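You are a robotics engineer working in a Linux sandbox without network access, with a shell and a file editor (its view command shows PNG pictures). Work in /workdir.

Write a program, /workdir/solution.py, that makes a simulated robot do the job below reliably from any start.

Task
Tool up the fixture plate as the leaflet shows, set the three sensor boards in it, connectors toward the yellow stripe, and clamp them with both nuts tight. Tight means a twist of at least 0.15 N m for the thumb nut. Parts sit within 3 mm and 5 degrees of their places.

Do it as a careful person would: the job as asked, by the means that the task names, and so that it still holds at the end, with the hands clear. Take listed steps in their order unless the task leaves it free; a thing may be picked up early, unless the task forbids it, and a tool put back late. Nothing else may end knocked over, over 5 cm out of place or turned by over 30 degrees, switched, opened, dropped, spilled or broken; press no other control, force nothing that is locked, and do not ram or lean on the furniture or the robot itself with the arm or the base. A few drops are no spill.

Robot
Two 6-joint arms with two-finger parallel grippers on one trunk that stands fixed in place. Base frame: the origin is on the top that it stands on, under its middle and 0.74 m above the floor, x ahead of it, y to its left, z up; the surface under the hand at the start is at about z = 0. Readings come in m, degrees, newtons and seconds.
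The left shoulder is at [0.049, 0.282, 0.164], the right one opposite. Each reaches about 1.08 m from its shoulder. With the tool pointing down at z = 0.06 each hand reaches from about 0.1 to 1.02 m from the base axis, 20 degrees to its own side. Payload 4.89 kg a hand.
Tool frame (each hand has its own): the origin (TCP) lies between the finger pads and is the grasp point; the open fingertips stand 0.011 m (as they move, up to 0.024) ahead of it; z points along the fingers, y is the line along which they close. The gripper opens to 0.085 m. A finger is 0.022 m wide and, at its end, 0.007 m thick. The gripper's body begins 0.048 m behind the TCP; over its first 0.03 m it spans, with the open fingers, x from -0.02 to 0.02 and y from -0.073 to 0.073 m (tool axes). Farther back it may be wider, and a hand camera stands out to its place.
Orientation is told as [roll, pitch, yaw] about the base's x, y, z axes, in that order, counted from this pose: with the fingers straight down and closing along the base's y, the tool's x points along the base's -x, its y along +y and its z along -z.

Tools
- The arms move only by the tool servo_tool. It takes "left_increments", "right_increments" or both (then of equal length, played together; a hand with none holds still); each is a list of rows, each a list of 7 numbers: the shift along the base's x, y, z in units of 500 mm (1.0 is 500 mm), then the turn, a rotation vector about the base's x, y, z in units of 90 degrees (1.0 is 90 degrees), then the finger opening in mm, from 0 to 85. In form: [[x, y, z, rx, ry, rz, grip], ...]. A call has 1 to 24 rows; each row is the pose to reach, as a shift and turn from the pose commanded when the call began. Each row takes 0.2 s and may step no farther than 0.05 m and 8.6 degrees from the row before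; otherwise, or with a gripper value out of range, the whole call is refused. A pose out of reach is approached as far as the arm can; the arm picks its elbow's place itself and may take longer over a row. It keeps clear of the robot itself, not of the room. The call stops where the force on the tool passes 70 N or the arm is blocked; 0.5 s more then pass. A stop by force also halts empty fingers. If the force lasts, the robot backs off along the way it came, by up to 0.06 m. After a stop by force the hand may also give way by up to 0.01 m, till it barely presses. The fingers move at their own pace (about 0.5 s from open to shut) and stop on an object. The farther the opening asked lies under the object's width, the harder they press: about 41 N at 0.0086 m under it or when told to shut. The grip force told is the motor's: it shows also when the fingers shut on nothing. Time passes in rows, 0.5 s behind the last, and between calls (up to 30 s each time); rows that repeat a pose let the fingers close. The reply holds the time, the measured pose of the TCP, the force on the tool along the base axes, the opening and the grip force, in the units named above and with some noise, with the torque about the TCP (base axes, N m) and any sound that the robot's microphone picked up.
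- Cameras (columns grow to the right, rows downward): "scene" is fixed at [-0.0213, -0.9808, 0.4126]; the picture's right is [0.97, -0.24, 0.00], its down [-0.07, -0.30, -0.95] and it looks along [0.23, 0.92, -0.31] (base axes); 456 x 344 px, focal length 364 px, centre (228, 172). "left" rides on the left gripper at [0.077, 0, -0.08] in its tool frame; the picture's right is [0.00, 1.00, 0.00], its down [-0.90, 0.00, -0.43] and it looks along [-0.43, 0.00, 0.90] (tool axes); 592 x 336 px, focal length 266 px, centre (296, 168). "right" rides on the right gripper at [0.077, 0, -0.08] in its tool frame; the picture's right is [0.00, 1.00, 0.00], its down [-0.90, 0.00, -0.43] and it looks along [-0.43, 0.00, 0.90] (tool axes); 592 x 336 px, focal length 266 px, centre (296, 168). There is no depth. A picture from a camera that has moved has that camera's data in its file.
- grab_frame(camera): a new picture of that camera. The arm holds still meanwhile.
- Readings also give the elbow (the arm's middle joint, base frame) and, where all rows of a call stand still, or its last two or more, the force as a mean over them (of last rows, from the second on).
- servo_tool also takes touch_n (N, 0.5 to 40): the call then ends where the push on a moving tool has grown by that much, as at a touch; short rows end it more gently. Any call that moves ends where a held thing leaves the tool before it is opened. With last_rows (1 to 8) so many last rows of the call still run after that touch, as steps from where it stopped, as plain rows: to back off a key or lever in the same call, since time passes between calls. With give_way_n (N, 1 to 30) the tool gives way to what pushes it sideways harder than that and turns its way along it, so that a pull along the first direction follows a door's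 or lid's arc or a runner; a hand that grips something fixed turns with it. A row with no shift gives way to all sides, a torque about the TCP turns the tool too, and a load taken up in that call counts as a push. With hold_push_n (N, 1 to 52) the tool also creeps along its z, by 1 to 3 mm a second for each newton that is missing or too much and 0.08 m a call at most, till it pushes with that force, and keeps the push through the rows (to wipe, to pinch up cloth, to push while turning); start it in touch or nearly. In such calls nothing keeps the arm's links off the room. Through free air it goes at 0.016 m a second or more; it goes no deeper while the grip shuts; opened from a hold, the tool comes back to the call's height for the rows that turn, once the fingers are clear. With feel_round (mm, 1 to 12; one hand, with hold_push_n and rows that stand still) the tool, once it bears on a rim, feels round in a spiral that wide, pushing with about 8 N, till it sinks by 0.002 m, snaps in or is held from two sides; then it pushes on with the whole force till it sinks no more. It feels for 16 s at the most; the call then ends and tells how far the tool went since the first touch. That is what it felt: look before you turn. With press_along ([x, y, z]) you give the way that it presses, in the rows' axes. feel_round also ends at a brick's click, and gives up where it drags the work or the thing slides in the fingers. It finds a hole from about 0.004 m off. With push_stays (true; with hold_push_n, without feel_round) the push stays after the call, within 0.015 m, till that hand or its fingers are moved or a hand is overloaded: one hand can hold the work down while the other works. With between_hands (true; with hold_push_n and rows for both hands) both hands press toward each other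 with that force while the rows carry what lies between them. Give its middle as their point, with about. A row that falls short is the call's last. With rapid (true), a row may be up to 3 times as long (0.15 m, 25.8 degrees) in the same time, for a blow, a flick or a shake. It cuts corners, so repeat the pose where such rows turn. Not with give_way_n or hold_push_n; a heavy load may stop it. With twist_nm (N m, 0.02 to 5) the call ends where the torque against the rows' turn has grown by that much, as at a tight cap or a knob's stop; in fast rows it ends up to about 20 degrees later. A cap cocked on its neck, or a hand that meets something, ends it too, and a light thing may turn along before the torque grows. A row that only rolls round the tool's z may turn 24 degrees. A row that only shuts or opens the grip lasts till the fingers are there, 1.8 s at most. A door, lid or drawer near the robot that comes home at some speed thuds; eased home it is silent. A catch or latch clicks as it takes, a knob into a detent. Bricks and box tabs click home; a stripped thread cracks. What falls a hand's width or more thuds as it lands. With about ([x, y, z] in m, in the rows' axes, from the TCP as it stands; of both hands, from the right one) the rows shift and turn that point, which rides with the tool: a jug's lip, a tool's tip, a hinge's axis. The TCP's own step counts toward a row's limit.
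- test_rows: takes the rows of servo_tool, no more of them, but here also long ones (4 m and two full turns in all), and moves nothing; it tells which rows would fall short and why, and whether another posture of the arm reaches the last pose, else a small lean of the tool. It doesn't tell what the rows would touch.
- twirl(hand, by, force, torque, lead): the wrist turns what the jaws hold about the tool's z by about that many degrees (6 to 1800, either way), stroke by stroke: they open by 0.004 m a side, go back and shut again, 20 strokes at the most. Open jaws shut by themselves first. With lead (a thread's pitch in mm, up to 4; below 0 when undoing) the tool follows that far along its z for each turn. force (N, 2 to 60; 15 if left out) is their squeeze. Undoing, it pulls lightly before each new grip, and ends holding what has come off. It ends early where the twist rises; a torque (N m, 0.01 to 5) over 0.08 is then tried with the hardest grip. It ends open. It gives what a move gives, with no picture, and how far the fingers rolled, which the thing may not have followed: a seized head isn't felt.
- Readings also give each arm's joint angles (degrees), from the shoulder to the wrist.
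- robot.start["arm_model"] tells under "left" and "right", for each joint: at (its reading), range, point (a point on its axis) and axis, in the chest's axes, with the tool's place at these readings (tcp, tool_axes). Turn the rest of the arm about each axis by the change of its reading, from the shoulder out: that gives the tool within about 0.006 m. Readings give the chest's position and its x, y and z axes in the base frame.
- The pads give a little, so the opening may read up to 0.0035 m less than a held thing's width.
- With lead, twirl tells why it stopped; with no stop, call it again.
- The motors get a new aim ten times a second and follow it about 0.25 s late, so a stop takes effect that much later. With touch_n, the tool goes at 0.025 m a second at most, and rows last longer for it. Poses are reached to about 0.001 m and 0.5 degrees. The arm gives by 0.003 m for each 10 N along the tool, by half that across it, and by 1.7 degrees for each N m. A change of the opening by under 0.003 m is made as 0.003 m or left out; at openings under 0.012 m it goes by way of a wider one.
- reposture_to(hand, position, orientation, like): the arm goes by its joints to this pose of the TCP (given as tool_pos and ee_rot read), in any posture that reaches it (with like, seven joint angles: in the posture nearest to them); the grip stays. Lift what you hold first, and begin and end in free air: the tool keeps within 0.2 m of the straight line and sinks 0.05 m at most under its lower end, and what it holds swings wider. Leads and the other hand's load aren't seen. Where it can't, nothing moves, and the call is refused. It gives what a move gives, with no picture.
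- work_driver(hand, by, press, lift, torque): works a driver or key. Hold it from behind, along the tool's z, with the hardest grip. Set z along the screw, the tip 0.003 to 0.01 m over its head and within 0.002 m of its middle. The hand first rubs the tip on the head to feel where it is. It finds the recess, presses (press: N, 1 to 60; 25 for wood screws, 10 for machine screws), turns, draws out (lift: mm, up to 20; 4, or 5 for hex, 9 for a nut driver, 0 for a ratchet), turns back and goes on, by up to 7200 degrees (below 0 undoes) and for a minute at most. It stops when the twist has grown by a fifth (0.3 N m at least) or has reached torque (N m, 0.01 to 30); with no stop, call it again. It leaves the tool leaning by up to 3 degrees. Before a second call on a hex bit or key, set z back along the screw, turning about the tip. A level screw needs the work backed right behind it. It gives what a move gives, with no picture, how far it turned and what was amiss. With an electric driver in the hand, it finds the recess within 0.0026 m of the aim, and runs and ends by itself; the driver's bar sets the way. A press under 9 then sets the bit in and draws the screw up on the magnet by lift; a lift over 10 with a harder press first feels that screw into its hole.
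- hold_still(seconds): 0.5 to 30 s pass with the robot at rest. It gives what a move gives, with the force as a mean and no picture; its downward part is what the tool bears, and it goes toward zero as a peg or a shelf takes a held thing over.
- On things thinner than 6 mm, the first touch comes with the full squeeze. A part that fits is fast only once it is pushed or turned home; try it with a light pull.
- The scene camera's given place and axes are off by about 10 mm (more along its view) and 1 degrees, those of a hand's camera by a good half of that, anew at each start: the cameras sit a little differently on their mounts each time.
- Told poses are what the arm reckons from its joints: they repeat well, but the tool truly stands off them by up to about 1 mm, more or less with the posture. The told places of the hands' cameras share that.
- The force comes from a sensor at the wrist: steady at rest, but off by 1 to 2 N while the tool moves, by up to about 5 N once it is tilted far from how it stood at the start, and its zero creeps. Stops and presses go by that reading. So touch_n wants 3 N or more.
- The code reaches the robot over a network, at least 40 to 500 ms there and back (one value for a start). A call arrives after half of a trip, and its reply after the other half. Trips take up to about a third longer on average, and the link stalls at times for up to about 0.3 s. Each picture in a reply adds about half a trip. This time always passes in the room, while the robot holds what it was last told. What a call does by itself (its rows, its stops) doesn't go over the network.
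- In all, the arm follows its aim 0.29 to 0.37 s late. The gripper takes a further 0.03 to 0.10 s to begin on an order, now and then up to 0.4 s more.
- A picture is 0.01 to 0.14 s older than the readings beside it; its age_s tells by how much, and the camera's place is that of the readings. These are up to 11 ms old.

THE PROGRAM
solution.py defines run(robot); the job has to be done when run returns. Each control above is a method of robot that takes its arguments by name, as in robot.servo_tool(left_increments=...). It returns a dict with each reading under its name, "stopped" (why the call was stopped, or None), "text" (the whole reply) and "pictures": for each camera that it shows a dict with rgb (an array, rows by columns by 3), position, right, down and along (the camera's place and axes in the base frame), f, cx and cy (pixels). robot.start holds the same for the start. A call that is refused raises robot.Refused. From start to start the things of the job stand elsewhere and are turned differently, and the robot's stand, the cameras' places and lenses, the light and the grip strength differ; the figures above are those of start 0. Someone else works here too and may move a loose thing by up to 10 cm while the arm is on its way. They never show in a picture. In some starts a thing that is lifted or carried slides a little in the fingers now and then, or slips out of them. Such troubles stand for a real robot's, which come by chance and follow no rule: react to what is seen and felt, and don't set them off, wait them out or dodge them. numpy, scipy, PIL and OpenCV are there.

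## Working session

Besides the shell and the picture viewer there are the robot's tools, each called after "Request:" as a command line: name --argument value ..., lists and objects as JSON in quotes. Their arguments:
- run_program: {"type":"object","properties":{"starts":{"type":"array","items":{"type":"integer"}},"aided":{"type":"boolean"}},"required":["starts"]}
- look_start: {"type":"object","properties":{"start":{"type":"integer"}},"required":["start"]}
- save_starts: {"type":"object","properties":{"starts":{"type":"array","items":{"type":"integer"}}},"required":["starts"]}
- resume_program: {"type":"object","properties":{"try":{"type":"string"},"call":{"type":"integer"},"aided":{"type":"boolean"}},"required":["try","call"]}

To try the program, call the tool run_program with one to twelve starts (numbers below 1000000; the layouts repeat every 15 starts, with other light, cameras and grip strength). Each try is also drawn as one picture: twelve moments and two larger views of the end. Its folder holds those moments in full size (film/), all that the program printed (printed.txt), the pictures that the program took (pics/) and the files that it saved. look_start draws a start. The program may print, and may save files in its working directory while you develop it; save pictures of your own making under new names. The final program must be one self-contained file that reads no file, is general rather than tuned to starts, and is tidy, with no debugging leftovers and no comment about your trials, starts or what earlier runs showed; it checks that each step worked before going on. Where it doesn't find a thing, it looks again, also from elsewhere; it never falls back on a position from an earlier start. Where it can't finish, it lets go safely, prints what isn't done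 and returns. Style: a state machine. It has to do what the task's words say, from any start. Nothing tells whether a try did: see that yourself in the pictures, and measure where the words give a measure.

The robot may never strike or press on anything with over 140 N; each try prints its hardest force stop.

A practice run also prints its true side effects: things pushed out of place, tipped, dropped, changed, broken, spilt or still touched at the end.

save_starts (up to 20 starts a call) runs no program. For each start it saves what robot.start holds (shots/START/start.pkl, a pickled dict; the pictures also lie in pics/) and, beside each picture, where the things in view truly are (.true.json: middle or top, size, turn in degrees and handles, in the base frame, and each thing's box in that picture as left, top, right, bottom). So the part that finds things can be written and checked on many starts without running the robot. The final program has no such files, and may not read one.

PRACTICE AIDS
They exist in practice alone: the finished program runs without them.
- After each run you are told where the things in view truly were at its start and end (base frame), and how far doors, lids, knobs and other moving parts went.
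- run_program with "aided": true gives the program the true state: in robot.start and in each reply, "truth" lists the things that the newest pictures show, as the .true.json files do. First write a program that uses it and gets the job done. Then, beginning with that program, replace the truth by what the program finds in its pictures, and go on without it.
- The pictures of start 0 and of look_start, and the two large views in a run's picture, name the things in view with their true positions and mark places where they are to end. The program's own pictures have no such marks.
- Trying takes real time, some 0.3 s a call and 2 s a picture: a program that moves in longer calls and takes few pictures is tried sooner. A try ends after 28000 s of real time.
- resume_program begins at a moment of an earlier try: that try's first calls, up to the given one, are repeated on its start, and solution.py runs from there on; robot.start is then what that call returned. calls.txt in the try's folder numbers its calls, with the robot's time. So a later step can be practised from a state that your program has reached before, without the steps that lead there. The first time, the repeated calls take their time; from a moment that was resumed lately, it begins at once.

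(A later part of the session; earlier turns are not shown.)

```bash
cd /workdir && cat src/d_view.py src/e_arm.py src/k_see.py
```

```text
# --------------------------------------------------------------------------------------
# Pictures, and fitting shapes to them
# --------------------------------------------------------------------------------------

class View:
    """A hand camera's picture with the pose and the opening that the hand had."""

    TABLE_TONE = np.float32([0.75, 1.0, 1.23])

    def __init__(self, picture, arm, tool, gap, robot_bulk=None):
        self.rgb = np.asarray(picture["rgb"])
        self.smooth = cv2.GaussianBlur(self.rgb.astype(np.float32), (0, 0), 0.6)
        self.focal, self.centre = picture["f"], np.array([picture["cx"], picture["cy"]]) - 0.5
        self.arm, self.tool, self.robot_bulk = arm, tool, robot_bulk
        self.fingers = finger_shape(round(gap / MM))
        some = self.smooth[::4, ::4].reshape(-1, 3)
        bluish = some[(some[:, 2] > 1.12 * some[:, 0]) & (some[:, 2] > 50)]
        if len(bluish) > 0.15 * len(some):
            arm.table_colour = np.median(bluish, axis=0)
        self.balance = self.TABLE_TONE / arm.table_colour

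    def forget(self):
        """Drops what was worked out from the camera's place on the hand."""
        for name in ("colours", "open"):
            self.__dict__.pop(name, None)

    def colours(self):
        """Masks of the colours of the table and of the parts, judged against the table's tone."""
        red, green, blue = np.moveaxis(self.smooth * self.balance + 0.02, 2, 0)
        table = ((blue > 1.30 * red) & (green > 0.42) & (blue > 1.06 * green)
                 & (np.abs(green ** 2 / (red * blue) - 1.08) < 0.2))
        masks = {"table": table,
                 "red": (red > 1.55 * green) & (red > 1.5 * blue) & (red > 0.2),
                 "yellow": (red > 1.7 * blue) & (green > 1.45 * blue) & (red > 0.95 * green) & (red < 1.5 * green) & (red > 0.45),
                 "green": (green > 1.15 * red) & (green > 1.12 * blue) & (green > 0.2)}
        plain = ~(table | masks["red"] | masks["yellow"] | masks["green"])
        masks["pale"], masks["dark"] = plain & (green > 0.85), plain & (green <= 0.85)
        return {name: mask & self.open for name, mask in masks.items()}

    def open(self):
        """The mask of the pixels that neither the fingers nor the arms cover."""
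        mask = np.ones(self.rgb.shape[:2], np.uint8)
        for low, high in self.fingers.boxes[:-1]:
            corners = self.project(apply(self.tool, Shape.corners(low, high)))[0]
            cv2.fillConvexPoly(mask, cv2.convexHull(corners.round().astype(np.int32)), 0)
        if self.robot_bulk is not None:
            centres, radii = self.robot_bulk
            for pixel, depth, radius in zip(*self.project(centres), radii):
                if depth > 1.5 * radius and np.abs(pixel).max() < 1000:
                    cv2.circle(mask, pixel.round().astype(int).tolist(), round(1.15 * radius * self.focal / depth), 0, -1)
        return mask.astype(bool)

    def covered(self, plate):
        """The mask of the pixels that show the plate."""
        mask, (low, high) = np.zeros(self.rgb.shape[:2], np.uint8), PLATE.boxes[0]
        points = apply(plate, Shape.corners(low - 0.002, high + 0.001, 12))
        pixels, depth = self.project(points)
        if (depth > 0.02).any():
            cv2.fillConvexPoly(mask, cv2.convexHull(pixels[depth > 0.02].round().astype(np.int32)), 1)
        return mask.astype(bool)

    @property
    def camera(self):
        return self.tool @ self.arm.mount

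    def slopes(self):
        return [cv2.Sobel(self.smooth, cv2.CV_32F, 1 - k, k, ksize=3) / 8 for k in (0, 1)]

    def crests(self):
        return cv2.morphologyEx(self.smooth @ np.float32(BRIGHTER), cv2.MORPH_TOPHAT, np.ones((5, 5))) / 2

    def project(self, points):
        """Pixels and depths of points."""
        local = apply(inverse(self.camera), points)
        depth = np.maximum(local[..., 2], 1e-4)
        return local[..., :2] / depth[..., None] * self.focal + self.centre, depth

    def on_level(self, pixels, height):
        """Where the sight lines through pixels meet a level plane."""
        camera, pixels = self.camera, np.asarray(pixels, float)
        rays = np.concatenate([(pixels - self.centre) / self.focal, np.ones(pixels.shape[:-1] + (1,))], axis=-1)
        rays = rays @ camera[:3, :3].T
        return camera[:3, 3] + rays * ((height - camera[2, 3]) / np.minimum(rays[..., 2], -1e-3))[..., None]

    def within(self, pixels, border=3.0):
        size = np.array(self.rgb.shape[1::-1])
        return ((pixels >= border) & (pixels <= size - 1 - border)).all(axis=-1)

    def shows(self, points, others=()):
        """Which points lie in the picture, behind neither a finger nor one of the other things."""
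        seen = self.within(self.project(points)[0])
        for shape, frame in ((self.fingers, self.tool), *others):
            back = inverse(frame)
            seen &= ~shape.hides(apply(back, self.camera[:3, 3]), apply(back, points))
        return seen

    def sample(self, pixels, image=None):
        pixels = np.asarray(pixels, np.float32)
        return cv2.remap(self.smooth if image is None else image, pixels[..., 0], pixels[..., 1],
                         cv2.INTER_LINEAR if image is not None else cv2.INTER_CUBIC, borderMode=cv2.BORDER_REPLICATE)


def edge_response(slopes, cues):
    """How well colour slopes across an edge agree with its cue."""
    cued, light = (slopes * cues).sum(axis=-1), np.abs(slopes @ BRIGHTER)
    by_hue = cued + np.clip(3 * cued, 0.0, light)
    unknown = light + 0.5 * np.abs(slopes @ OFF_GREY)
    return np.select([~cues.any(axis=-1), np.abs(cues.sum(axis=-1)) < 0.1], [unknown, by_hue], cued)


def edges_in_view(view, shape, frame, others=()):
    """A shape's edge points that a picture shows, their pixels and their outward normals."""
    eye = view.camera[:3, 3]
    edges, outward = shape.edges_from(apply(inverse(frame), eye))
    points, outward = apply(frame, edges[:, :3]), outward @ frame[:3, :3].T
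    pixels, depth = view.project(points)
    margin, lift = outward * (depth * 2.5 / view.focal)[:, None], unit(eye - points) * MM
    seen = view.shows(points + margin + lift, others) & view.shows(points - margin + lift, others)
    return edges[seen], pixels[seen], unit(view.project(points[seen] + 1e-4 * outward[seen])[0] - pixels[seen])


def slide(views, shape, frame, reach, others=(), most=100):
    """Slides a shape over its level by up to reach to where its edges fit the pictures best.

    Returns a score from 0 to 1 and the pose.
    """
    step = max(min(view.project(frame[:3, 3])[1] / view.focal for view in views), reach / 30)
    shifts = np.arange(-math.ceil(reach / step), math.ceil(reach / step) + 1, dtype=np.float32) * step
    scores, total = np.zeros((len(shifts), len(shifts))), 3.0
    for view in views:
        edges, pixels, normals = edges_in_view(view, shape, frame, others)
        if len(edges) < 4:
            continue
        some = np.unique(np.linspace(0, len(edges) - 1, most).round().astype(int))
        edges, pixels, normals = edges[some], pixels[some, None, None], normals[some].astype(np.float32)
        by_x, by_y = [(view.project(apply(frame, edges[:, :3]) + MM * axis)[0][:, None, None] - pixels) / MM for axis in np.eye(3)[:2]]
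        places = (pixels + by_x * shifts[:, None, None] + by_y * shifts[:, None]).reshape(len(edges), -1, 2)
        slopes = sum(view.sample(places, view.slopes[k]) * normals[:, k, None, None] for k in (0, 1))
        response = edge_response(slopes, edges[:, None, 9:12].astype(np.float32))
        ridge = edges[:, 12] == Shape.RIDGE
        if ridge.any():
            response[ridge] = view.sample(places[ridge], view.crests)
        scores += (edges[:, 13] @ np.tanh(np.maximum(response, 0.0) / 15.0)).reshape(scores.shape)
        total += edges[:, 13].sum()
    row, column = np.unravel_index(scores.argmax(), scores.shape)
    return float(scores.max() / total), pose((shifts[row], shifts[column], 0.0)) @ frame


class Matches:
    """A shape's edge points, each with the strongest fitting edge in a picture near it."""

    STEP = 0.25

    def __init__(self, view, shape, frame, width, others=()):
        self.view = view
        self.edges, pixels, self.normals = edges_in_view(view, shape, frame, others)
        self.found, self.strength = pixels, np.zeros(len(pixels))
        if len(pixels):
            self._search(pixels, width)

    def _search(self, pixels, width):
        pad = 8
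        offsets = np.arange(-round(width / self.STEP) - pad, round(width / self.STEP) + pad + 1) * self.STEP
        profile = self.view.sample(pixels[:, None] + self.normals[:, None] * offsets[None, :, None])
        slopes = (profile[:, pad + 2:2 - pad] - profile[:, pad - 2:-pad - 2]) / (4 * self.STEP)
        crests = (2 * profile[:, pad:-pad] - profile[:, 2 * pad - 1:-1] - profile[:, 1:1 - 2 * pad]) @ BRIGHTER / 4
        response = np.where(self.edges[:, 12:13] == Shape.RIDGE, crests,
                            edge_response(slopes, self.edges[:, None, 9:12]))
        offsets, middle = offsets[pad:-pad], response[:, 1:-1]
        peaks = np.where((middle >= response[:, :-2]) & (middle > response[:, 2:]), middle, 0.0)
        best = (peaks * (1 - 0.5 * (offsets[1:-1] / width) ** 2)).argmax(axis=1)
        rows = np.arange(len(best))
        a, b, c = response[rows, best], response[rows, best + 1], response[rows, best + 2]
        offset = offsets[best + 1] + self.STEP * np.clip(0.5 * (a - c) / np.minimum(a - 2 * b + c, -1e-6), -1, 1)
        self.found, self.strength = pixels + self.normals * offset[:, None], np.maximum(peaks[rows, best], 0.0)

    def errors(self, frame):
        """Pixel errors of the edge points, and their derivatives by a nudge of the pose."""
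        points, camera = apply(frame, self.edges[:, :3]), self.view.camera
        pixels, depth = self.view.project(points)
        plane = (pixels - self.view.centre) / self.view.focal
        slope = np.column_stack([self.normals, -(self.normals * plane).sum(axis=1)])
        slope = slope @ camera[:3, :3].T * (self.view.focal / depth)[:, None]
        errors = ((pixels - self.found) * self.normals).sum(axis=1)
        return errors, np.hstack([slope, np.cross(points - frame[:3, 3], slope)])

    def trust(self, errors, scale):
        return np.clip((self.strength - 2.0) / 5.0, 0.0, 1.0) / (1 + (errors / scale) ** 2) ** 2


class Fit:
    """A shape's pose refined on pictures.

    The deviation tells how far the pose may lie from the expected one, in the base's axes or
    in those of a pivot. frame is the pose, information what the pictures tell about it, support
    the share of the edge points in sight that found their edge and count the number that did.
    """

    PIXEL_NOISE = 0.6

    def __init__(self, shape, start, views, deviation, widths=(6, 4, 2.5, 2), others=(), expected=None, pivot=None):
        expected = start if expected is None else expected
        pivot = pose(expected[:3, 3]) if pivot is None else pivot
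        at_pivot = np.kron(np.eye(2), pivot[:3, :3].T)
        at_pivot[:3, 3:] = pivot[:3, :3].T @ np.cross(np.eye(3), pivot[:3, 3] - expected[:3, 3]).T
        prior, frame = at_pivot.T @ np.diag(1 / np.asarray(deviation) ** 2) @ at_pivot, start
        for width in widths:
            self.matches = [Matches(view, shape, frame, width, others) for view in views]
            weights = np.concatenate([m.edges[:, 13] for m in self.matches])
            for scale in (width, width / 2, width / 2.5):
                results = [m.errors(frame) for m in self.matches]
                errors, slopes = np.concatenate([r[0] for r in results]), np.vstack([r[1] for r in results])
                trust = np.concatenate([m.trust(r[0], scale) for m, r in zip(self.matches, results)])
                weighted = slopes.T * trust * weights / self.PIXEL_NOISE ** 2
                self.information = weighted @ slopes
                pull = weighted @ errors + prior @ difference(frame, expected)
                frame = nudged(frame, -np.linalg.solve(self.information + prior, pull))
        self.frame = frame
        self.hits = np.concatenate([m.trust(m.errors(frame)[0], 1.5) for m in self.matches])
        self.edges = np.vstack([m.edges for m in self.matches])
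        self.count = float(self.hits.sum())
        self.support = float(self.hits @ weights / max(weights.sum(), 1.0))
        self.deviation = np.sqrt(np.diag(np.linalg.inv(self.information + prior)))


def calibrate(arm, views, plate):
    """Finds how the camera sits on the hand from views of the plate; returns the plate's pose.

    Returns None if too few of the views show the plate.
    """
    nominal = arm.mount
    reading_noise = np.diag(spread(0.25 * MM, 0.07) ** 2)
    prior = np.concatenate([spread(6 * MM, 0.6), spread((0.1, 0.1, 0.4 * MM), 0.06, 30.0)])
    state = np.zeros(12)
    for reach, depths, fewest in ((0.030, (-0.015, -0.005, 0.005, 0.015), 2), (0.010, (0.0,), 3), (0.004, (0.0,), 4)):
        sightings = []
        for view in views:
            starts = [pose(depth * view.camera[:3, 2]) @ nudged(plate, state[6:]) for depth in depths]
            start = max((slide([view], PLATE, start, reach) for start in starts), key=lambda found: found[0])[1]
            fit = Fit(PLATE, start, [view], spread(10 * MM, 0.5, 3.0), (8, 6, 4, 3, 2))
            if fit.support > 0.65 and fit.count > 60:
                noise = np.linalg.inv(fit.information + np.eye(6)) + reading_noise
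                sightings.append((view, inverse(view.camera) @ fit.frame, np.linalg.cholesky(np.linalg.inv(noise)).T))
        if len(sightings) < fewest:
            arm.mount = nominal
            return None

        def errors(x):
            mount, place = nudged(nominal, x[:6]), nudged(plate, x[6:])
            return np.concatenate([w @ difference(v.tool @ mount @ seen, place) for v, seen, w in sightings] + [x / prior])

        weights = np.ones(6 * len(sightings) + 12)
        for _ in range(6):
            now = errors(state)
            slopes = np.column_stack([(errors(state + 1e-6 * e) - now) / 1e-6 for e in np.eye(12)])
            state = state - np.linalg.lstsq(slopes * weights[:, None], now * weights, rcond=None)[0]
            misfits = np.linalg.norm(errors(state)[:-12].reshape(-1, 6), axis=1)
            weights[:-12] = np.repeat(1 / np.maximum(1.0, misfits / 5), 6)
        arm.mount = nudged(nominal, state[:6])
    return nudged(plate, state[6:])



# --------------------------------------------------------------------------------------
# Moving a hand
# --------------------------------------------------------------------------------------

def straight(start, target, stride, twist=7.5):
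    """Poses from start (left out) to target, at most stride and twist apart."""
    step = difference(target, start)
    count = max(1, math.ceil(np.linalg.norm(step[:3]) / stride), math.ceil(angle_between(target, start) / twist))
    return [nudged(start, step * (k + 1) / count) for k in range(count)]


class Arm:
    """One arm: its latest readings, and the pose that it was last told to hold (its aim)."""

    ROWS = 20

    def __init__(self, robot, side):
        self.robot, self.side = robot, side
        self.sign = 1.0 if side == "left" else -1.0
        self.kinematics = Kinematics(robot.start, side)
        self.note(robot.start)
        self.opening = min(self.gap, 0.085)
        picture = robot.start["pictures"][side]
        axes = Rotation.from_matrix(np.column_stack([picture[k] for k in ("right", "down", "along")]))
        self.mount = inverse(self.tool) @ pose(picture["position"], axes.as_matrix())
        self.table_colour = np.median(np.reshape(picture["rgb"], (-1, 3)), axis=0).astype(np.float32) + 1.0
        self.rest = hand_pose((-0.28, 0.68 * self.sign, 0.42), 140 * self.sign)
        self.other, self.plate = None, None

    def note(self, reply):
        """Takes the readings from a reply; the aim is then taken to be the measured pose."""
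        def reading(name):
            return np.array(reply[f"{self.side}_{name}"], float)

        lean = Rotation.from_euler("xyz", reading("ee_rot"), degrees=True).as_matrix()
        self.tool = pose(reading("tool_pos"), lean) @ DOWN
        self.angles = np.delete(reading("joint angles"), 2)
        self.force, self.torque = reading("ft_force"), reading("ft_torque")
        self.gap, self.squeeze = float(reading("finger_gap")), float(reading("grasp_force"))
        self.stopped = reply.get("stopped") or next((key for key in reply if "out of reach" in key), None)
        self.aim, self.doubt = self.tool, 1.0
        return reply

    def rows(self, targets):
        steps = np.array([difference(target, self.aim) for target in targets])
        for before, step in zip(steps, steps[1:]):
            other_way = step[3:] - 2 * math.pi * unit(step[3:])
            if np.linalg.norm(other_way - before[3:]) < np.linalg.norm(step[3:] - before[3:]):
                step[3:] = other_way
        steps *= [2.0] * 3 + [2 / math.pi] * 3
        return {f"{self.side}_increments": [step.tolist() + [self.opening / MM] for step in steps]}

    def reaches(self, targets):
        """Whether the robot says that it can pass through the poses."""
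        some = np.unique(np.linspace(0, len(targets) - 1, 24).round().astype(int))
        try:
            reply = self.robot.test_rows(**self.rows([targets[k] for k in some]))
        except self.robot.Refused:
            return False
        return not any("fall short" in key for key in reply)

    def follow(self, targets, **options):
        """Goes through poses that lie a row apart; returns False if a call was stopped."""
        for first in range(0, len(targets), self.ROWS):
            batch, start, doubt = targets[first:first + self.ROWS], self.aim, self.doubt
            self.note(self.robot.servo_tool(**self.rows(batch), **options))
            if self.stopped and "touch_n" in options:
                way = difference(batch[-1], start)
                share = difference(self.tool, start)[:3] @ way[:3] / max(way[:3] @ way[:3], 1e-12)
                self.aim = nudged(start, share * way)
            elif not self.stopped and "hold_push_n" not in options:
                free = not options and distance(batch[-1], start) > 5 * MM
                gain = doubt / (doubt + 1.0) if free else 0.0
                self.aim = nudged(batch[-1], gain * difference(self.tool, batch[-1]))
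                self.doubt = doubt * (1.0 - gain) + 0.01
            if self.stopped:
                return False
        return True

    def move(self, target, stride=0.03, **options):
        return self.follow(straight(self.aim, target, stride), **options)

    def grip(self, opening):
        self.opening = float(np.clip(opening, 0.0, 0.085))
        return self.follow([self.aim])

    def bulk(self, at_rest=False):
        centres, radii, links = self.kinematics.balls(self.kinematics.joints(self.rest) if at_rest else self.angles)
        return centres[0], radii, links

    def look(self):
        picture = self.robot.grab_frame(camera=self.side)["pictures"][self.side]
        centres, radii, links = self.bulk()
        far_centres, far_radii, _ = self.other.bulk()
        bulk = np.vstack([centres[links < 4], far_centres]), np.concatenate([radii[links < 4], far_radii])
        return View(picture, self, self.tool, self.gap, bulk)

    def viewing(self, point, reach, yaw, pitch, row=0.12):
        """The tool pose that has a point at that reach from the camera, above the picture's middle."""
        tool = hand_pose((0, 0, 0), yaw, pitch)
        return pose(np.asarray(point) - apply(tool @ self.mount, reach * unit([0.0, -row, 1.0]))) @ tool


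# --------------------------------------------------------------------------------------
# Measuring one part from near by
# --------------------------------------------------------------------------------------

CONVINCING = 0.55


def measure_loose(world, part, views):
    """The pose of a part that lies at about its known place, or None if it does not show there."""
    others, best = world.things(part), None
    if part.kind == "board":
        start = slide(views, part.shape, part.frame, 0.006, others)[1]
        best = settle("board", [start, part.frame], views, freedom("board", 0.004), others)
        if abs(best.frame[2, 3]) > 0.003 or tilt_of(best.frame) > 3.0:
            return best.frame if best.support > 0.8 * CONVINCING else None
    lying = part.frame if best is None else levelled(best.frame, 0.0)
    spins = (0,) if part.kind in ROUND or best is not None else (-1, 0, 1) if part.kind == "bar" else (-4, 0, 4)
    start = max((slide(views, part.shape, lying @ turn("z", spin), 0.006, others) for spin in spins), key=lambda found: found[0])[1]
    best = Fit(part.shape, start, views, spread((0.004, 0.004, 0.1 * MM), 0.05, 0.05 if part.kind in ROUND else 6.0), (4, 3, 2, 1.5), others)
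    return best.frame if best.support > CONVINCING * (0.8 if part.kind == "board" else 1.0) else None


def plate_offset(world, view, others):
    """How far the plate shows from its known pose in a view: the arm's error in that posture."""
    deviation = spread((0.7 * MM, 0.7 * MM, 0.15 * MM), 0.04, 0.15)
    fit = Fit(PLATE, view.arm.plate, [view], deviation, (4, 3, 2), others[1:])
    return levelled(fit.frame, PLATE_TOP) @ inverse(world.plate)


def measure_held(part, held, view, height_known=False):
    """A part's pose in the tool's axes.

    One picture cannot tell a shift along the tool's x from a slide along its z. A small offset
    is taken as the former; a large one as the latter, unless a touch has told the height.
    """
    def fit(x, z, pitch, starts):
        deviation = np.append(np.array([x, 0.1, z]) * MM, np.radians([0.1, pitch, 0.3]))
        return max((Fit(SHAPES_OVER_PLATE[part.kind], view.tool @ pose(start) @ held, [view], deviation, (5, 3, 2, 1.5),
                        expected=view.tool @ held, pivot=view.tool) for start in starts), key=lambda found: found.support)

    steps, pitch = np.arange(-0.006, 0.0091, 0.003), 0.7 if part.kind in ROUND else 3.0
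    if height_known:
        best = fit(3.0, 0.3, pitch, [(step, 0, 0) for step in steps[:-1]])
    else:
        best, slid = fit(0.8, 0.4, 0.5, [(0, 0, 0)]), fit(0.5, 5.0, pitch, [(0, 0, step) for step in steps])
        if slid.support > best.support + 0.1 or abs((inverse(view.tool) @ slid.frame - held)[2, 3]) > 0.002:
            best = slid
    return inverse(view.tool) @ best.frame if best.support > 0.4 else held


def sits(world, part, place, view):
    """Whether a view shows the part in that place on the plate."""
    shape, others = SHAPES_OVER_PLATE[part.kind], world.things(part)
    place = plate_offset(world, view, others + [(shape, place)]) @ place
    deviation = spread((0.7 * MM, 0.7 * MM, 0.005), 0.5 if part.kind in ROUND else 2.0, 0.05 if part.kind in ROUND else 2.0)
    best = max((Fit(shape, raised(place, height), [view], deviation, (4, 3, 2, 1.5), others, place) for height in (0.0, 0.004, 0.008)),
               key=lambda fit: fit.support)
    off = difference(best.frame, place)
    return best.support > 0.4 and np.hypot(*off[:2]) < 0.0025 and -0.005 < off[2] < 0.0028 and angle_between(best.frame, place) < 3.5
```

```bash
cd /workdir && cat src/h_find.py src/i_world.py src/j_plan.py
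```

```text
# --------------------------------------------------------------------------------------
# Finding the plate and the parts
# --------------------------------------------------------------------------------------

GREY = ("pale", "dark")
COLOURS = {"pin": GREY, "block": ("red",), "board": ("green",), "sleeve": ("yellow",), "bar": ("dark",), "nut": GREY}
OUTLINES = {"pin": (0.014,), "block": (0.026, 0.060), "board": (0.080, 0.050), "sleeve": (0.018,),
            "bar": (0.022, 0.302), "nut": (0.025,)}
LEVELS = {"pin": 0.020, "block": 0.012, "board": 0.010, "sleeve": 0.012, "bar": 0.009, "nut": 0.016}
ROUND = ("pin", "sleeve", "nut")


def find_plate(views):
    """The plate's rough pose from its yellow stripe and its edges, or None."""
    best = None
    for view in views:
        mask = cv2.morphologyEx(view.colours["yellow"].astype(np.uint8), cv2.MORPH_CLOSE, disc(2))
        for contour in cv2.findContours(mask, cv2.RETR_EXTERNAL, cv2.CHAIN_APPROX_NONE)[0]:
            middle, sides, angle = cv2.minAreaRect(view.on_level(contour[:, 0], PLATE_TOP)[:, :2].astype(np.float32) / MM)
            if not (195 < max(sides) < 240 and 10 < min(sides) < 30):
                continue
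            for flip in (0, 180):
                yaw = angle + flip + (90 if sides[0] > sides[1] else 0)
                start = flat(middle[0] * MM, middle[1] * MM, PLATE_TOP, yaw) @ flat(-0.0785, 0)
                fit = Fit(PLATE, slide([view], PLATE, start, 0.010)[1], [view], spread(10 * MM, 0.5, 3.0), (8, 6, 4, 3, 2))
                if fit.support > 0.6 and (best is None or fit.count > best.count):
                    best = fit
    return None if best is None else levelled(best.frame, PLATE_TOP)


def levelled(frame, height):
    return flat(frame[0, 3], frame[1, 3], height, yaw_of(frame))


def colour_share(views, colours, level, plate):
    """For each cell of the grid: the share of the pictures that show one of the colours there."""
    hits, seen = np.zeros(GRID_SIZE, np.float32), np.full(GRID_SIZE, 0.2, np.float32)
    for view in views:
        usable = view.open & ~view.covered(plate) if level < PLATE_TOP else view.open
        mask = np.any([view.colours[name] for name in colours], axis=0) & usable
        hits += on_grid(view, mask.astype(np.float32), level)
        seen += on_grid(view, usable.astype(np.float32), level)
    return hits / seen


@functools.lru_cache(maxsize=None)
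def stencils(outline):
    """Pairs of a yaw and a filter that answers to a patch of that outline with a bare border."""
    reach = math.ceil((math.hypot(*outline) / 2 + 0.012) / CELL)
    x, y = np.mgrid[-reach:reach + 1, -reach:reach + 1] * CELL
    result = []
    for yaw in [0.0] if len(outline) == 1 else np.arange(0.0, 180.0, 3.0 if max(outline) > 0.1 else 15.0):
        c, s = math.cos(math.radians(yaw)), math.sin(math.radians(yaw))
        outside = (np.hypot(x, y) - outline[0] / 2 if len(outline) == 1 else
                   np.maximum(np.abs(c * x + s * y) - outline[0] / 2, np.abs(c * y - s * x) - outline[1] / 2))
        inner, border = outside < 0.0, (outside > 0.003) & (outside < 0.011)
        result.append((yaw, np.float32(inner / inner.sum() - border / border.sum())))
    return result


def patches(share, outline, area, most):
    """The best places for an outline on a map of shares, as (response, x, y, yaw)."""
    yaws, filters = zip(*stencils(outline))
    responses = np.array([cv2.filter2D(share, -1, f, borderType=cv2.BORDER_CONSTANT) for f in filters])
    best, found = responses.max(axis=0) * area, []
    while len(found) < most and best.max() > 0.2:
        row, column = np.unravel_index(best.argmax(), best.shape)
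        found.append((float(best[row, column]), *(GRID_ORIGIN + CELL * np.array([row, column])), yaws[responses[:, row, column].argmax()]))
        cv2.circle(best, (int(column), int(row)), round(max(0.012, 0.45 * max(outline)) / CELL), 0.0, -1)
    return found


def best_views(views, kind, frame, others, most):
    """The nearest pictures in which a part of that kind shows at that pose."""
    points, ranked = apply(frame, SHAPES[kind].skin(0.02)), []
    for view in views:
        seen = view.shows(points, others)
        if seen.mean() > 0.4:
            columns, rows = view.project(points[seen])[0].round().astype(int).T
            if view.open[rows, columns].mean() > 0.8:
                ranked.append((view.project(frame[:3, 3])[1] / seen.mean(), view))
    return [view for _, view in sorted(ranked, key=lambda pair: pair[0])[:most]]


def freedom(kind, shift):
    """How far a loose part may lie from a guess of its pose. Only boards lie on other things."""
    if kind == "board":
        return spread((shift, shift, 0.008), 8.0, 8.0)
    return spread((shift, shift, 0.1 * MM), 0.05, 0.05 if kind in ROUND else 6.0)


def identify(views, kind, x, y, yaw, others):
    """The best fit of an upright part to a patch of its colour, or None."""
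    shape = SHAPES[kind]
    views = best_views(views, kind, flat(x, y, 0.0, yaw), others, 5)
    if not views:
        return None
    turns = {"block": (-5, 3, 175, 183), "board": (-5, 3, 175, 183), "bar": (-1, 1)}.get(kind, (0,))
    leans = ((0.0, 0), (0.009, 0), (0.018, 0), (0.018, 15), (0.018, -15)) if kind == "board" else ((0.0, 0),)
    starts = [flat(x, y, height, yaw + more) @ turn("y", lean) for more in turns for height, lean in leans]
    ranked = sorted((slide(views[:4], shape, start, 0.009, others, 60) for start in starts), key=lambda found: -found[0])
    return settle(kind, [start for _, start in ranked[:4]], views, freedom(kind, 0.004), others)


def settle(kind, starts, views, deviation, others):
    """The best of the fits from several starts; a board's printed lines call for more starts."""
    def best_from(frames):
        return max((Fit(SHAPES[kind], frame, views, deviation, (4, 3, 2, 1.5), others) for frame in frames),
                   key=lambda fit: fit.support)

    best = best_from(starts)
    if kind == "board" and best.support > 0.35:
        best = best_from([best.frame @ flat(x * 0.004, y * 0.004, 0.0, 3 * yaw)
                          for x, y, yaw in np.vstack([np.zeros(3), np.eye(3), -np.eye(3)])])
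    return best


def find_parts(views, kinds, plate, known, area):
    """Upright parts in an area of the table beside the known things, as (score, kind, fit), the best first."""
    found = []
    for kind, count in kinds.items():
        share = colour_share(views, COLOURS[kind], LEVELS[kind], plate)
        for response, x, y, yaw in patches(np.minimum(1.0, share * (1.7 if kind == "board" else 1.0)), OUTLINES[kind], area, count + 2):
            fit = identify(views, kind, x, y, yaw, [(PLATE, plate)])
            if fit is not None:
                found.append((response * fit.support, kind, fit))
    kept, taken = [], list(known)
    for score, kind, fit in sorted(found, key=lambda entry: -entry[0] - 0.1 * (entry[1] not in ROUND)):
        middle = apply(fit.frame, [(0.0, 0.0, 0.012 if kind in ROUND else 0.001)])
        if not any(shape.contains(apply(inverse(frame), middle), 0.004)[0] for shape, frame in taken):
            kept.append((score, kind, fit))
            taken.append((SHAPES[kind], fit.frame))
    return kept


# --------------------------------------------------------------------------------------
# The parts, their seats and the ways to grip them
# --------------------------------------------------------------------------------------

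class Seat:
    """A part's place in the plate's axes; the part begins to engage entry above it."""

    def __init__(self, kind, place, entry):
        self.kind, self.place, self.entry = kind, place, entry
        self.part, self.hand, self.tight = None, None, False


def leaflet_steps():
    """The seats in the order of the leaflet."""
    return ([Seat("pin", flat(0, y, -PEG), PEG) for y in SLOTS]
            + [Seat("block", flat(side * 0.0475, y, 0, 90 + 90 * side), DOWEL_HEIGHT) for y in SLOTS for side in (-1, 1)]
            + [Seat("board", flat(0, y, LEDGE), 0.007) for y in SLOTS]
            + [Seat("sleeve", flat(0, y), STUD_HEIGHT) for y in STUDS]
            + [Seat("bar", flat(0, 0, 0.016), STUD_HEIGHT - 0.019)]
            + [Seat("nut", flat(0, y, 0.031), 0.010) for y in STUDS])


class Part:
    def __init__(self, kind, frame):
        self.kind, self.shape, self.frame = kind, SHAPES[kind], frame
        self.seat, self.inspected = None, False

    @property
    def upward(self):
        """The part's own axis that points up the most."""
        axis = np.abs(self.frame[2, :3]).argmax()
        return tuple(int(v) for v in np.eye(3)[axis] * np.sign(self.frame[2, axis]))

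    @property
    def up(self):
        return self.frame[:3, :3] @ self.upward

    @property
    def middle(self):
        corners = self.shape.skin(0.02)
        return apply(self.frame, (corners.min(axis=0) + corners.max(axis=0)) / 2)


UPRIGHT = (0, 0, 1)


@functools.lru_cache(maxsize=None)
def stance(kind, upward):
    """The pose of a part that lies over the origin with that axis of its own pointing up."""
    lean = {UPRIGHT: np.eye(4), (0, 0, -1): turn("y", 180), (1, 0, 0): turn("y", -90), (-1, 0, 0): turn("y", 90),
            (0, 1, 0): turn("x", 90), (0, -1, 0): turn("x", -90)}[upward]
    points = apply(lean, SHAPES[kind].skin(0.002))
    low, high = points.min(axis=0), points.max(axis=0)
    return pose((-(low[0] + high[0]) / 2, -(low[1] + high[1]) / 2, -low[2])) @ lean


def twins(kind, frame):
    """The poses in which a part looks as it does in this one."""
    step = 15 if kind in ROUND and abs(frame[2, 2]) > 0.7 else 180 if kind == "bar" else 360
    return [frame @ turn("z", yaw) for yaw in range(0, 360, step)]


Grip = collections.namedtuple("Grip", "tool width cost")

# Where the fingertips go on an upright part, the hand's yaws, the width and a cost.
SEATING_HOLDS = {
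    "pin": [((0, 0, 0.0115), (0,), 0.014, 0)],
    "block": [((0, 0, 0.003), (0, 180), 0.060, 0)] + [((0, y, 0.003), (90, 270), 0.026, 5 + abs(y) / MM) for y in (0, -0.012, 0.012)],
    "board": [((0.019, 0, 0.004), (0, 180), 0.032, 0)],
    "sleeve": [((0, 0, 0.004), (0,), 0.018, 0)],
    "bar": [((0, 0.034, 0.004), (90, 270), 0.022, 0)],
    "nut": [((0, 0, 0.009), (0,), 0.0252, 0)]}

# The middle between two faces that can be pinched, the yaw of a hand that does so, the width and a cost.
FACES = {
    "pin": [((0, 0, 0.017), 0, 0.014, 0)],
    "block": [((0, 0, 0.0105), 0, 0.060, 0)] + [((0, y, 0.007), 90, 0.026, abs(y) / MM) for y in (0, -0.018, 0.018)],
    "board": [((0.025, 0, 0.007), 0, 0.032, 0), ((0.025, 0, 0.007), 90, 0.011, 10), ((-0.022, -0.011, 0.006), 0, 0.008, 40),
              ((-0.022, -0.011, 0.006), 90, 0.008, 40)],
    "sleeve": [((0, 0, 0.0095), 0, 0.018, 0)],
    "bar": [((0, y, 0.009), 90, 0.022, abs(y) / MM) for y in (0, -0.03, 0.03, -0.06, 0.06)],
    "nut": [((0, 0, 0.014), 0, 0.0252, 0)]}


def seating_grips(kind):
    """The grips from straight above with which a part can be put into its seat."""
    return [Grip(hand_pose(np.add(tips, (0, 0, fingertip(width))), yaw), width, cost)
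            for tips, yaws, width, cost in SEATING_HOLDS[kind] for yaw in yaws]


@functools.lru_cache(maxsize=None)
def moving_grips(kind, before, after):
    """The grips with which a part can be taken from one stance and set down in another."""
    shape, grips = SHAPES[kind], []
    pad = np.array([(x, 0.0, -z) for x in np.arange(-0.010, 0.011, 0.002) for z in np.arange(0.001, 0.03, 0.002)])
    for middle, yaw, width, cost in FACES[kind]:
        fingers, tip = finger_shape(round(width / MM) + 6).skin(0.008), fingertip(width)
        for flip, pitch, aside in itertools.product((0, 180), range(-180, 180, 15), (0.0, -0.005, 0.005, -0.010, 0.010)):
            centred = hand_pose(middle, yaw + flip, pitch)
            leans = [tilt_of(stance(kind, upward) @ centred @ DOWN) for upward in (before, after)]
            if max(leans) > 61:
                continue
            for bite in np.arange(0.008, -0.009, -0.002):
                tool = centred @ pose((aside, 0.0, bite - tip))
                points = apply(tool, fingers) + tool[:3, 2] * (tip - fingertip(width + 0.006))
                if (all(apply(stance(kind, upward), points)[:, 2].min() > 0.002 for upward in (before, after))
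                        and not shape.contains(points, 0.0015).any()):
                    touching = [shape.contains(apply(tool, pad + (0, side * (width / 2 - 0.0012), tip))) for side in (-1, 1)]
                    on_axis = np.abs(apply(tool, pad + (0, 0, tip)) - middle).max(axis=1).min() < 0.003
                    area = min(map(np.sum, touching))
                    if area >= 6 and on_axis:
                        grips.append(Grip(tool, width, cost + 0.6 * max(leans) + 200 / area + abs(aside) / MM))
                    break
    return grips


class World:
    """What is known of the table: the plate, the parts, the seats and all that stands about."""

    def __init__(self, plate):
        self.plate, self.terrain = plate, Terrain()
        self.parts, self.seats = [], leaflet_steps()
        self.explained = np.zeros(GRID_SIZE, bool)
        self.scenery = None

    def learn(self, views=()):
        """Brings the scenery up to date; it leaves out every place where a part has been found."""
        self.terrain.carve(views, self.plate)
        propped = [part for part in self.parts if part.kind == "board" and part.frame[2, 3] > 0.008]
        self.explained |= footprint(self.things(), 0.005) | footprint([(part.shape, part.frame) for part in propped], 0.016)
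        self.scenery = self.terrain.heights(self.explained)
        stamp(self.scenery, PLATE, self.plate)

    def table(self):
        """The mask of the table's top, with the narrow things that lie on it."""
        floor = cv2.morphologyEx(self.terrain.floor().astype(np.uint8), cv2.MORPH_OPEN, disc(4))
        return cv2.dilate(floor, disc(0.04 / CELL)).astype(bool)

    def things(self, *without):
        return [(PLATE, self.plate)] + [(part.shape, part.frame) for part in self.parts if part not in without]

    def relief(self, *without, lowest=0.0):
        heights = np.maximum(self.scenery, np.float32(lowest))
        for shape, frame in self.things(*without)[1:]:
            stamp(heights, shape, frame)
        return Relief(heights)

    def loose(self, kind=None):
        return [part for part in self.parts if part.seat is None and kind in (None, part.kind)]

    def open_seats(self, kind=None):
        return [seat for seat in self.seats if seat.part is None and kind in (None, seat.kind)]


# --------------------------------------------------------------------------------------
# Choosing a hand, a grip and a goal
# --------------------------------------------------------------------------------------

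HOVER = 0.05
# The play of each open finger, the room that it keeps to other things, and a cost.
CLEARANCES = ((0.005, 0.006, 0), (0.004, 0.004, 15), (0.003, 0.002, 40))

Pick = collections.namedtuple("Pick", "arm part frame grip opening way_out cost")
Goal = collections.namedtuple("Goal", "frame seat opening cost")


def clearances(tools, width, relief):
    """For each pose of the hand: the widest opening that is clear, or 0, and its cost."""
    tools = np.asarray(tools)
    openings, costs, left = np.zeros(len(tools)), np.zeros(len(tools)), np.arange(len(tools))
    for play, margin, cost in reversed(CLEARANCES):
        if len(left):
            left = left[hand_clears(tools[left], width + 2 * play, relief, margin, 0.001)]
            openings[left], costs[left] = width + 2 * play, cost
    return openings, costs


def tightness(arm, tools, relief):
    """A cost that grows as the arm comes near the robot's own bulk, or None if it comes too near."""
    room = room_for(arm, tools, relief, other_at_rest=True)
    return None if room < LEAST_ROOM else 1.5 * max(0.0, AMPLE_ROOM - room) / MM


def cheapest_first(options, surcharge):
    """Yields options by their cost, with a surcharge that is worked out only as far as needed."""
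    queue = [(option.cost, number, False, option) for number, option in enumerate(options)]
    heapq.heapify(queue)
    while queue:
        cost, number, final, option = heapq.heappop(queue)
        if final:
            yield option._replace(cost=cost)
        elif (more := surcharge(option)) is not None:
            heapq.heappush(queue, (cost + more, number, True, option))


class Planner:
    """Plans the moving of one part. Poses that the robot has turned down are not planned again."""

    def __init__(self, world, part, refused, without=()):
        self.world, self.part, self.refused = world, part, refused
        self.relief = world.relief(part, *without)

    def allowed(self, arm, tool):
        return not any(arm is other and distance(tool, bad) < 0.012 and angle_between(tool, bad) < 10 for other, bad in self.refused)

    def ways_out(self):
        """Level shifts that free the part from under the plate's rim; none is needed mostly."""
        part, plate = self.part, self.world.plate
        points = apply(inverse(plate) @ part.frame, part.shape.skin(0.004))

        def free(shift, margin):
            return (np.abs((points + shift)[:, :2]) > np.add(PLATE_HALF, margin)).any(axis=1).all()

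        if points[:, 2].min() > -0.02 or free(np.zeros(3), 0.0015):
            return [np.zeros(3)]
        ways = []
        for yaw in range(0, 360, 30):
            shifts = (turn("z", yaw)[:3, 0] * length for length in np.arange(0.003, 0.06, 0.003))
            ways += [plate[:3, :3] @ shift for shift in itertools.islice((s for s in shifts if free(s, 0.004)), 1)]
        loose = Relief(np.where(footprint([(PLATE, plate)], 0.003), np.float32(0), self.relief.heights))
        inner = apply(part.frame, part.shape.skin(0.004))
        return sorted(ways, key=lambda way: np.linalg.norm(way) + 0.1 * (not loose.clears(inner + way + 0.002 * UP, 0.002, 0.0)))

    def picks(self, arms, grips):
        """Yields the ways to pick the part up, the best first."""
        part, ways, options = self.part, self.ways_out(), []
        skin = apply(inverse(self.world.plate) @ part.frame, part.shape.skin(0.02))
        for width in {grip.width for grip in grips}:
            pairs = [(frame, grip) for frame in twins(part.kind, part.frame) for grip in grips if grip.width == width]
            openings, costs = clearances([frame @ grip.tool for frame, grip in pairs], width, self.relief)
            options += [Pick(arm, part, frame, grip, opening, None, cost + grip.cost + 12 * rank)
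                        for (frame, grip), opening, cost in zip(pairs, openings, costs) if opening
                        for rank, arm in enumerate(arms)]

        def way_out(pick):
            tool = pick.frame @ pick.grip.tool
            return next((way for way in ways if hand_clears([pose(way) @ tool, pose(0.02 * part.up) @ tool], pick.grip.width,
                                                            self.relief, 0.002, 0.001).all()), None)

        def surcharge(pick):
            arm, tool = pick.arm, pick.frame @ pick.grip.tool
            hover = pose(HOVER * part.up) @ tool
            tight = tightness(arm, [tool, hover], self.relief) if self.allowed(arm, tool) else None
            if tight is None or way_out(pick) is None:
                return None
            hidden = PLATE.hides(apply(inverse(self.world.plate), (hover @ arm.mount)[:3, 3]), skin).mean()
            return tight + 80 * hidden + 0.04 * abs(arm.kinematics.joints(tool)[5] - arm.angles[5])

        return (pick._replace(way_out=way_out(pick)) for pick in cheapest_first(options, surcharge))

    def _goals(self, arm, grip, places, start):
        """The feasible ones of (pose, seat, cost) triples as goals, the best first."""
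        openings, costs = clearances([frame @ grip.tool for frame, _, _ in places], grip.width, self.relief) if places else ((), ())
        options = [Goal(frame, seat, opening, cost + more) for (frame, seat, cost), opening, more in zip(places, openings, costs) if opening]
        wrist = arm.kinematics.joints(start)

        def surcharge(goal):
            tool = goal.frame @ grip.tool
            tools = [tool, raised(tool, HOVER)]
            if goal.seat is not None and goal.seat.kind == "nut":
                tools += [tool @ turn("z", roll) for roll in range(-130, 131, 20)]
                if any(q is None or abs(q[5]) > 35 for q in [arm.kinematics.joints(tool)]):
                    return None
            tight = tightness(arm, tools, self.relief) if self.allowed(arm, tool) else None
            if tight is None or (goal.seat is not None and tight > 45):
                return None
            return tight + (0.0 if wrist is None else 0.04 * abs(arm.kinematics.joints(tool)[5] - wrist[5]))

        return cheapest_first(options, surcharge)

    def seats(self, arm, grip, start):
        """Yields the open seats that the arm can fill with that grip, the best first."""
        kind = self.part.kind
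        return self._goals(arm, grip, [(frame, seat, 2.0 * rank) for rank, seat in enumerate(self.world.open_seats(kind))
                                       for frame in twins(kind, self.world.plate @ seat.place)], start)

    @functools.lru_cache(maxsize=8)
    def bare_places(self, upward):
        """Poses on the bare table, with room all round and in reach of both hands, and their costs."""
        lying = stance(self.part.kind, upward)
        outline = apply(lying, self.part.shape.skin(0.008))[:, :2]
        room = cv2.distanceTransform((self.relief.heights == 0).astype(np.uint8), cv2.DIST_L2, 3) * CELL
        tall = cv2.distanceTransform((self.relief.heights < 0.07).astype(np.uint8), cv2.DIST_L2, 3) * CELL
        spots = np.array(list(itertools.product(np.arange(0.10, 0.56, 0.01), np.arange(-0.45, 0.451, 0.01))))
        from_bases = np.hypot(spots[:, 0] - 0.06, 0.42 - np.abs(spots[:, 1]))
        far = np.hypot(spots[:, 0] - 0.06, 0.42 + np.abs(spots[:, 1]))
        costs = (np.maximum(0.0, 0.33 - from_bases) + np.maximum(0.0, far - 0.80) + np.maximum(0.0, 0.12 - tall[cells_of(spots)])
                 + 0.02 * np.linalg.norm(spots - self.part.middle[:2], axis=1)) / MM
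        costs[np.linalg.norm(spots - self.part.middle[:2], axis=1) < 0.03] += 100
        places = []
        for yaw in range(0, 360, 15):
            least = room[cells_of(spots[:, None] + outline @ turn("z", yaw)[:2, :2].T)].min(axis=1)
            total = np.where(least > 0.012, costs + 2 * np.maximum(0.0, 0.04 - least) / MM, np.inf)
            for _ in range(4):
                best = total.argmin()
                if np.isfinite(total[best]):
                    places.append((flat(*spots[best], 0.0, yaw) @ lying, None, total[best]))
                    total[np.linalg.norm(spots - spots[best], axis=1) < 0.12] = np.inf
        return places

    def places_aside(self, arm, grip, start, upward):
        """Yields the places on the table where the arm can set the part down, the best first."""
        return self._goals(arm, grip, self.bare_places(upward), start)

    def _first(self, picks, goals_for):
        """The cheapest pair among the first picks that have a goal, or None."""
        pairs, barren = [], set()
        for pick in picks:
            if (pick.arm, id(pick.grip)) not in barren:
                goal = next(goals_for(pick.arm, pick.grip, pick.frame @ pick.grip.tool), None)
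                if goal is None:
                    barren.add((pick.arm, id(pick.grip)))
                else:
                    pairs.append((pick.cost + goal.cost, pick, goal))
            if len(pairs) >= 6 or len(barren) > 40 or (pairs and pick.cost > min(pair[0] for pair in pairs)):
                break
        return min(pairs, key=lambda pair: pair[0], default=None)

    def to_seat(self, arms):
        """A plan (cost, pick, goal) that takes the part straight to a seat, or None."""
        if self.part.upward != UPRIGHT:
            return None
        return self._first(self.picks(arms, seating_grips(self.part.kind)), self.seats)

    def aside(self, arms):
        """A plan that sets the part down where it is easy to take, upright or a step nearer to that."""
        kind, before = self.part.kind, self.part.upward
        for after in [(1, 0, 0), (-1, 0, 0)] if before == (0, 0, -1) else [UPRIGHT]:
            plan = self._first(self.picks(arms, moving_grips(kind, before, after)), functools.partial(self.places_aside, upward=after))
            if plan is not None:
                return plan
        return None
```

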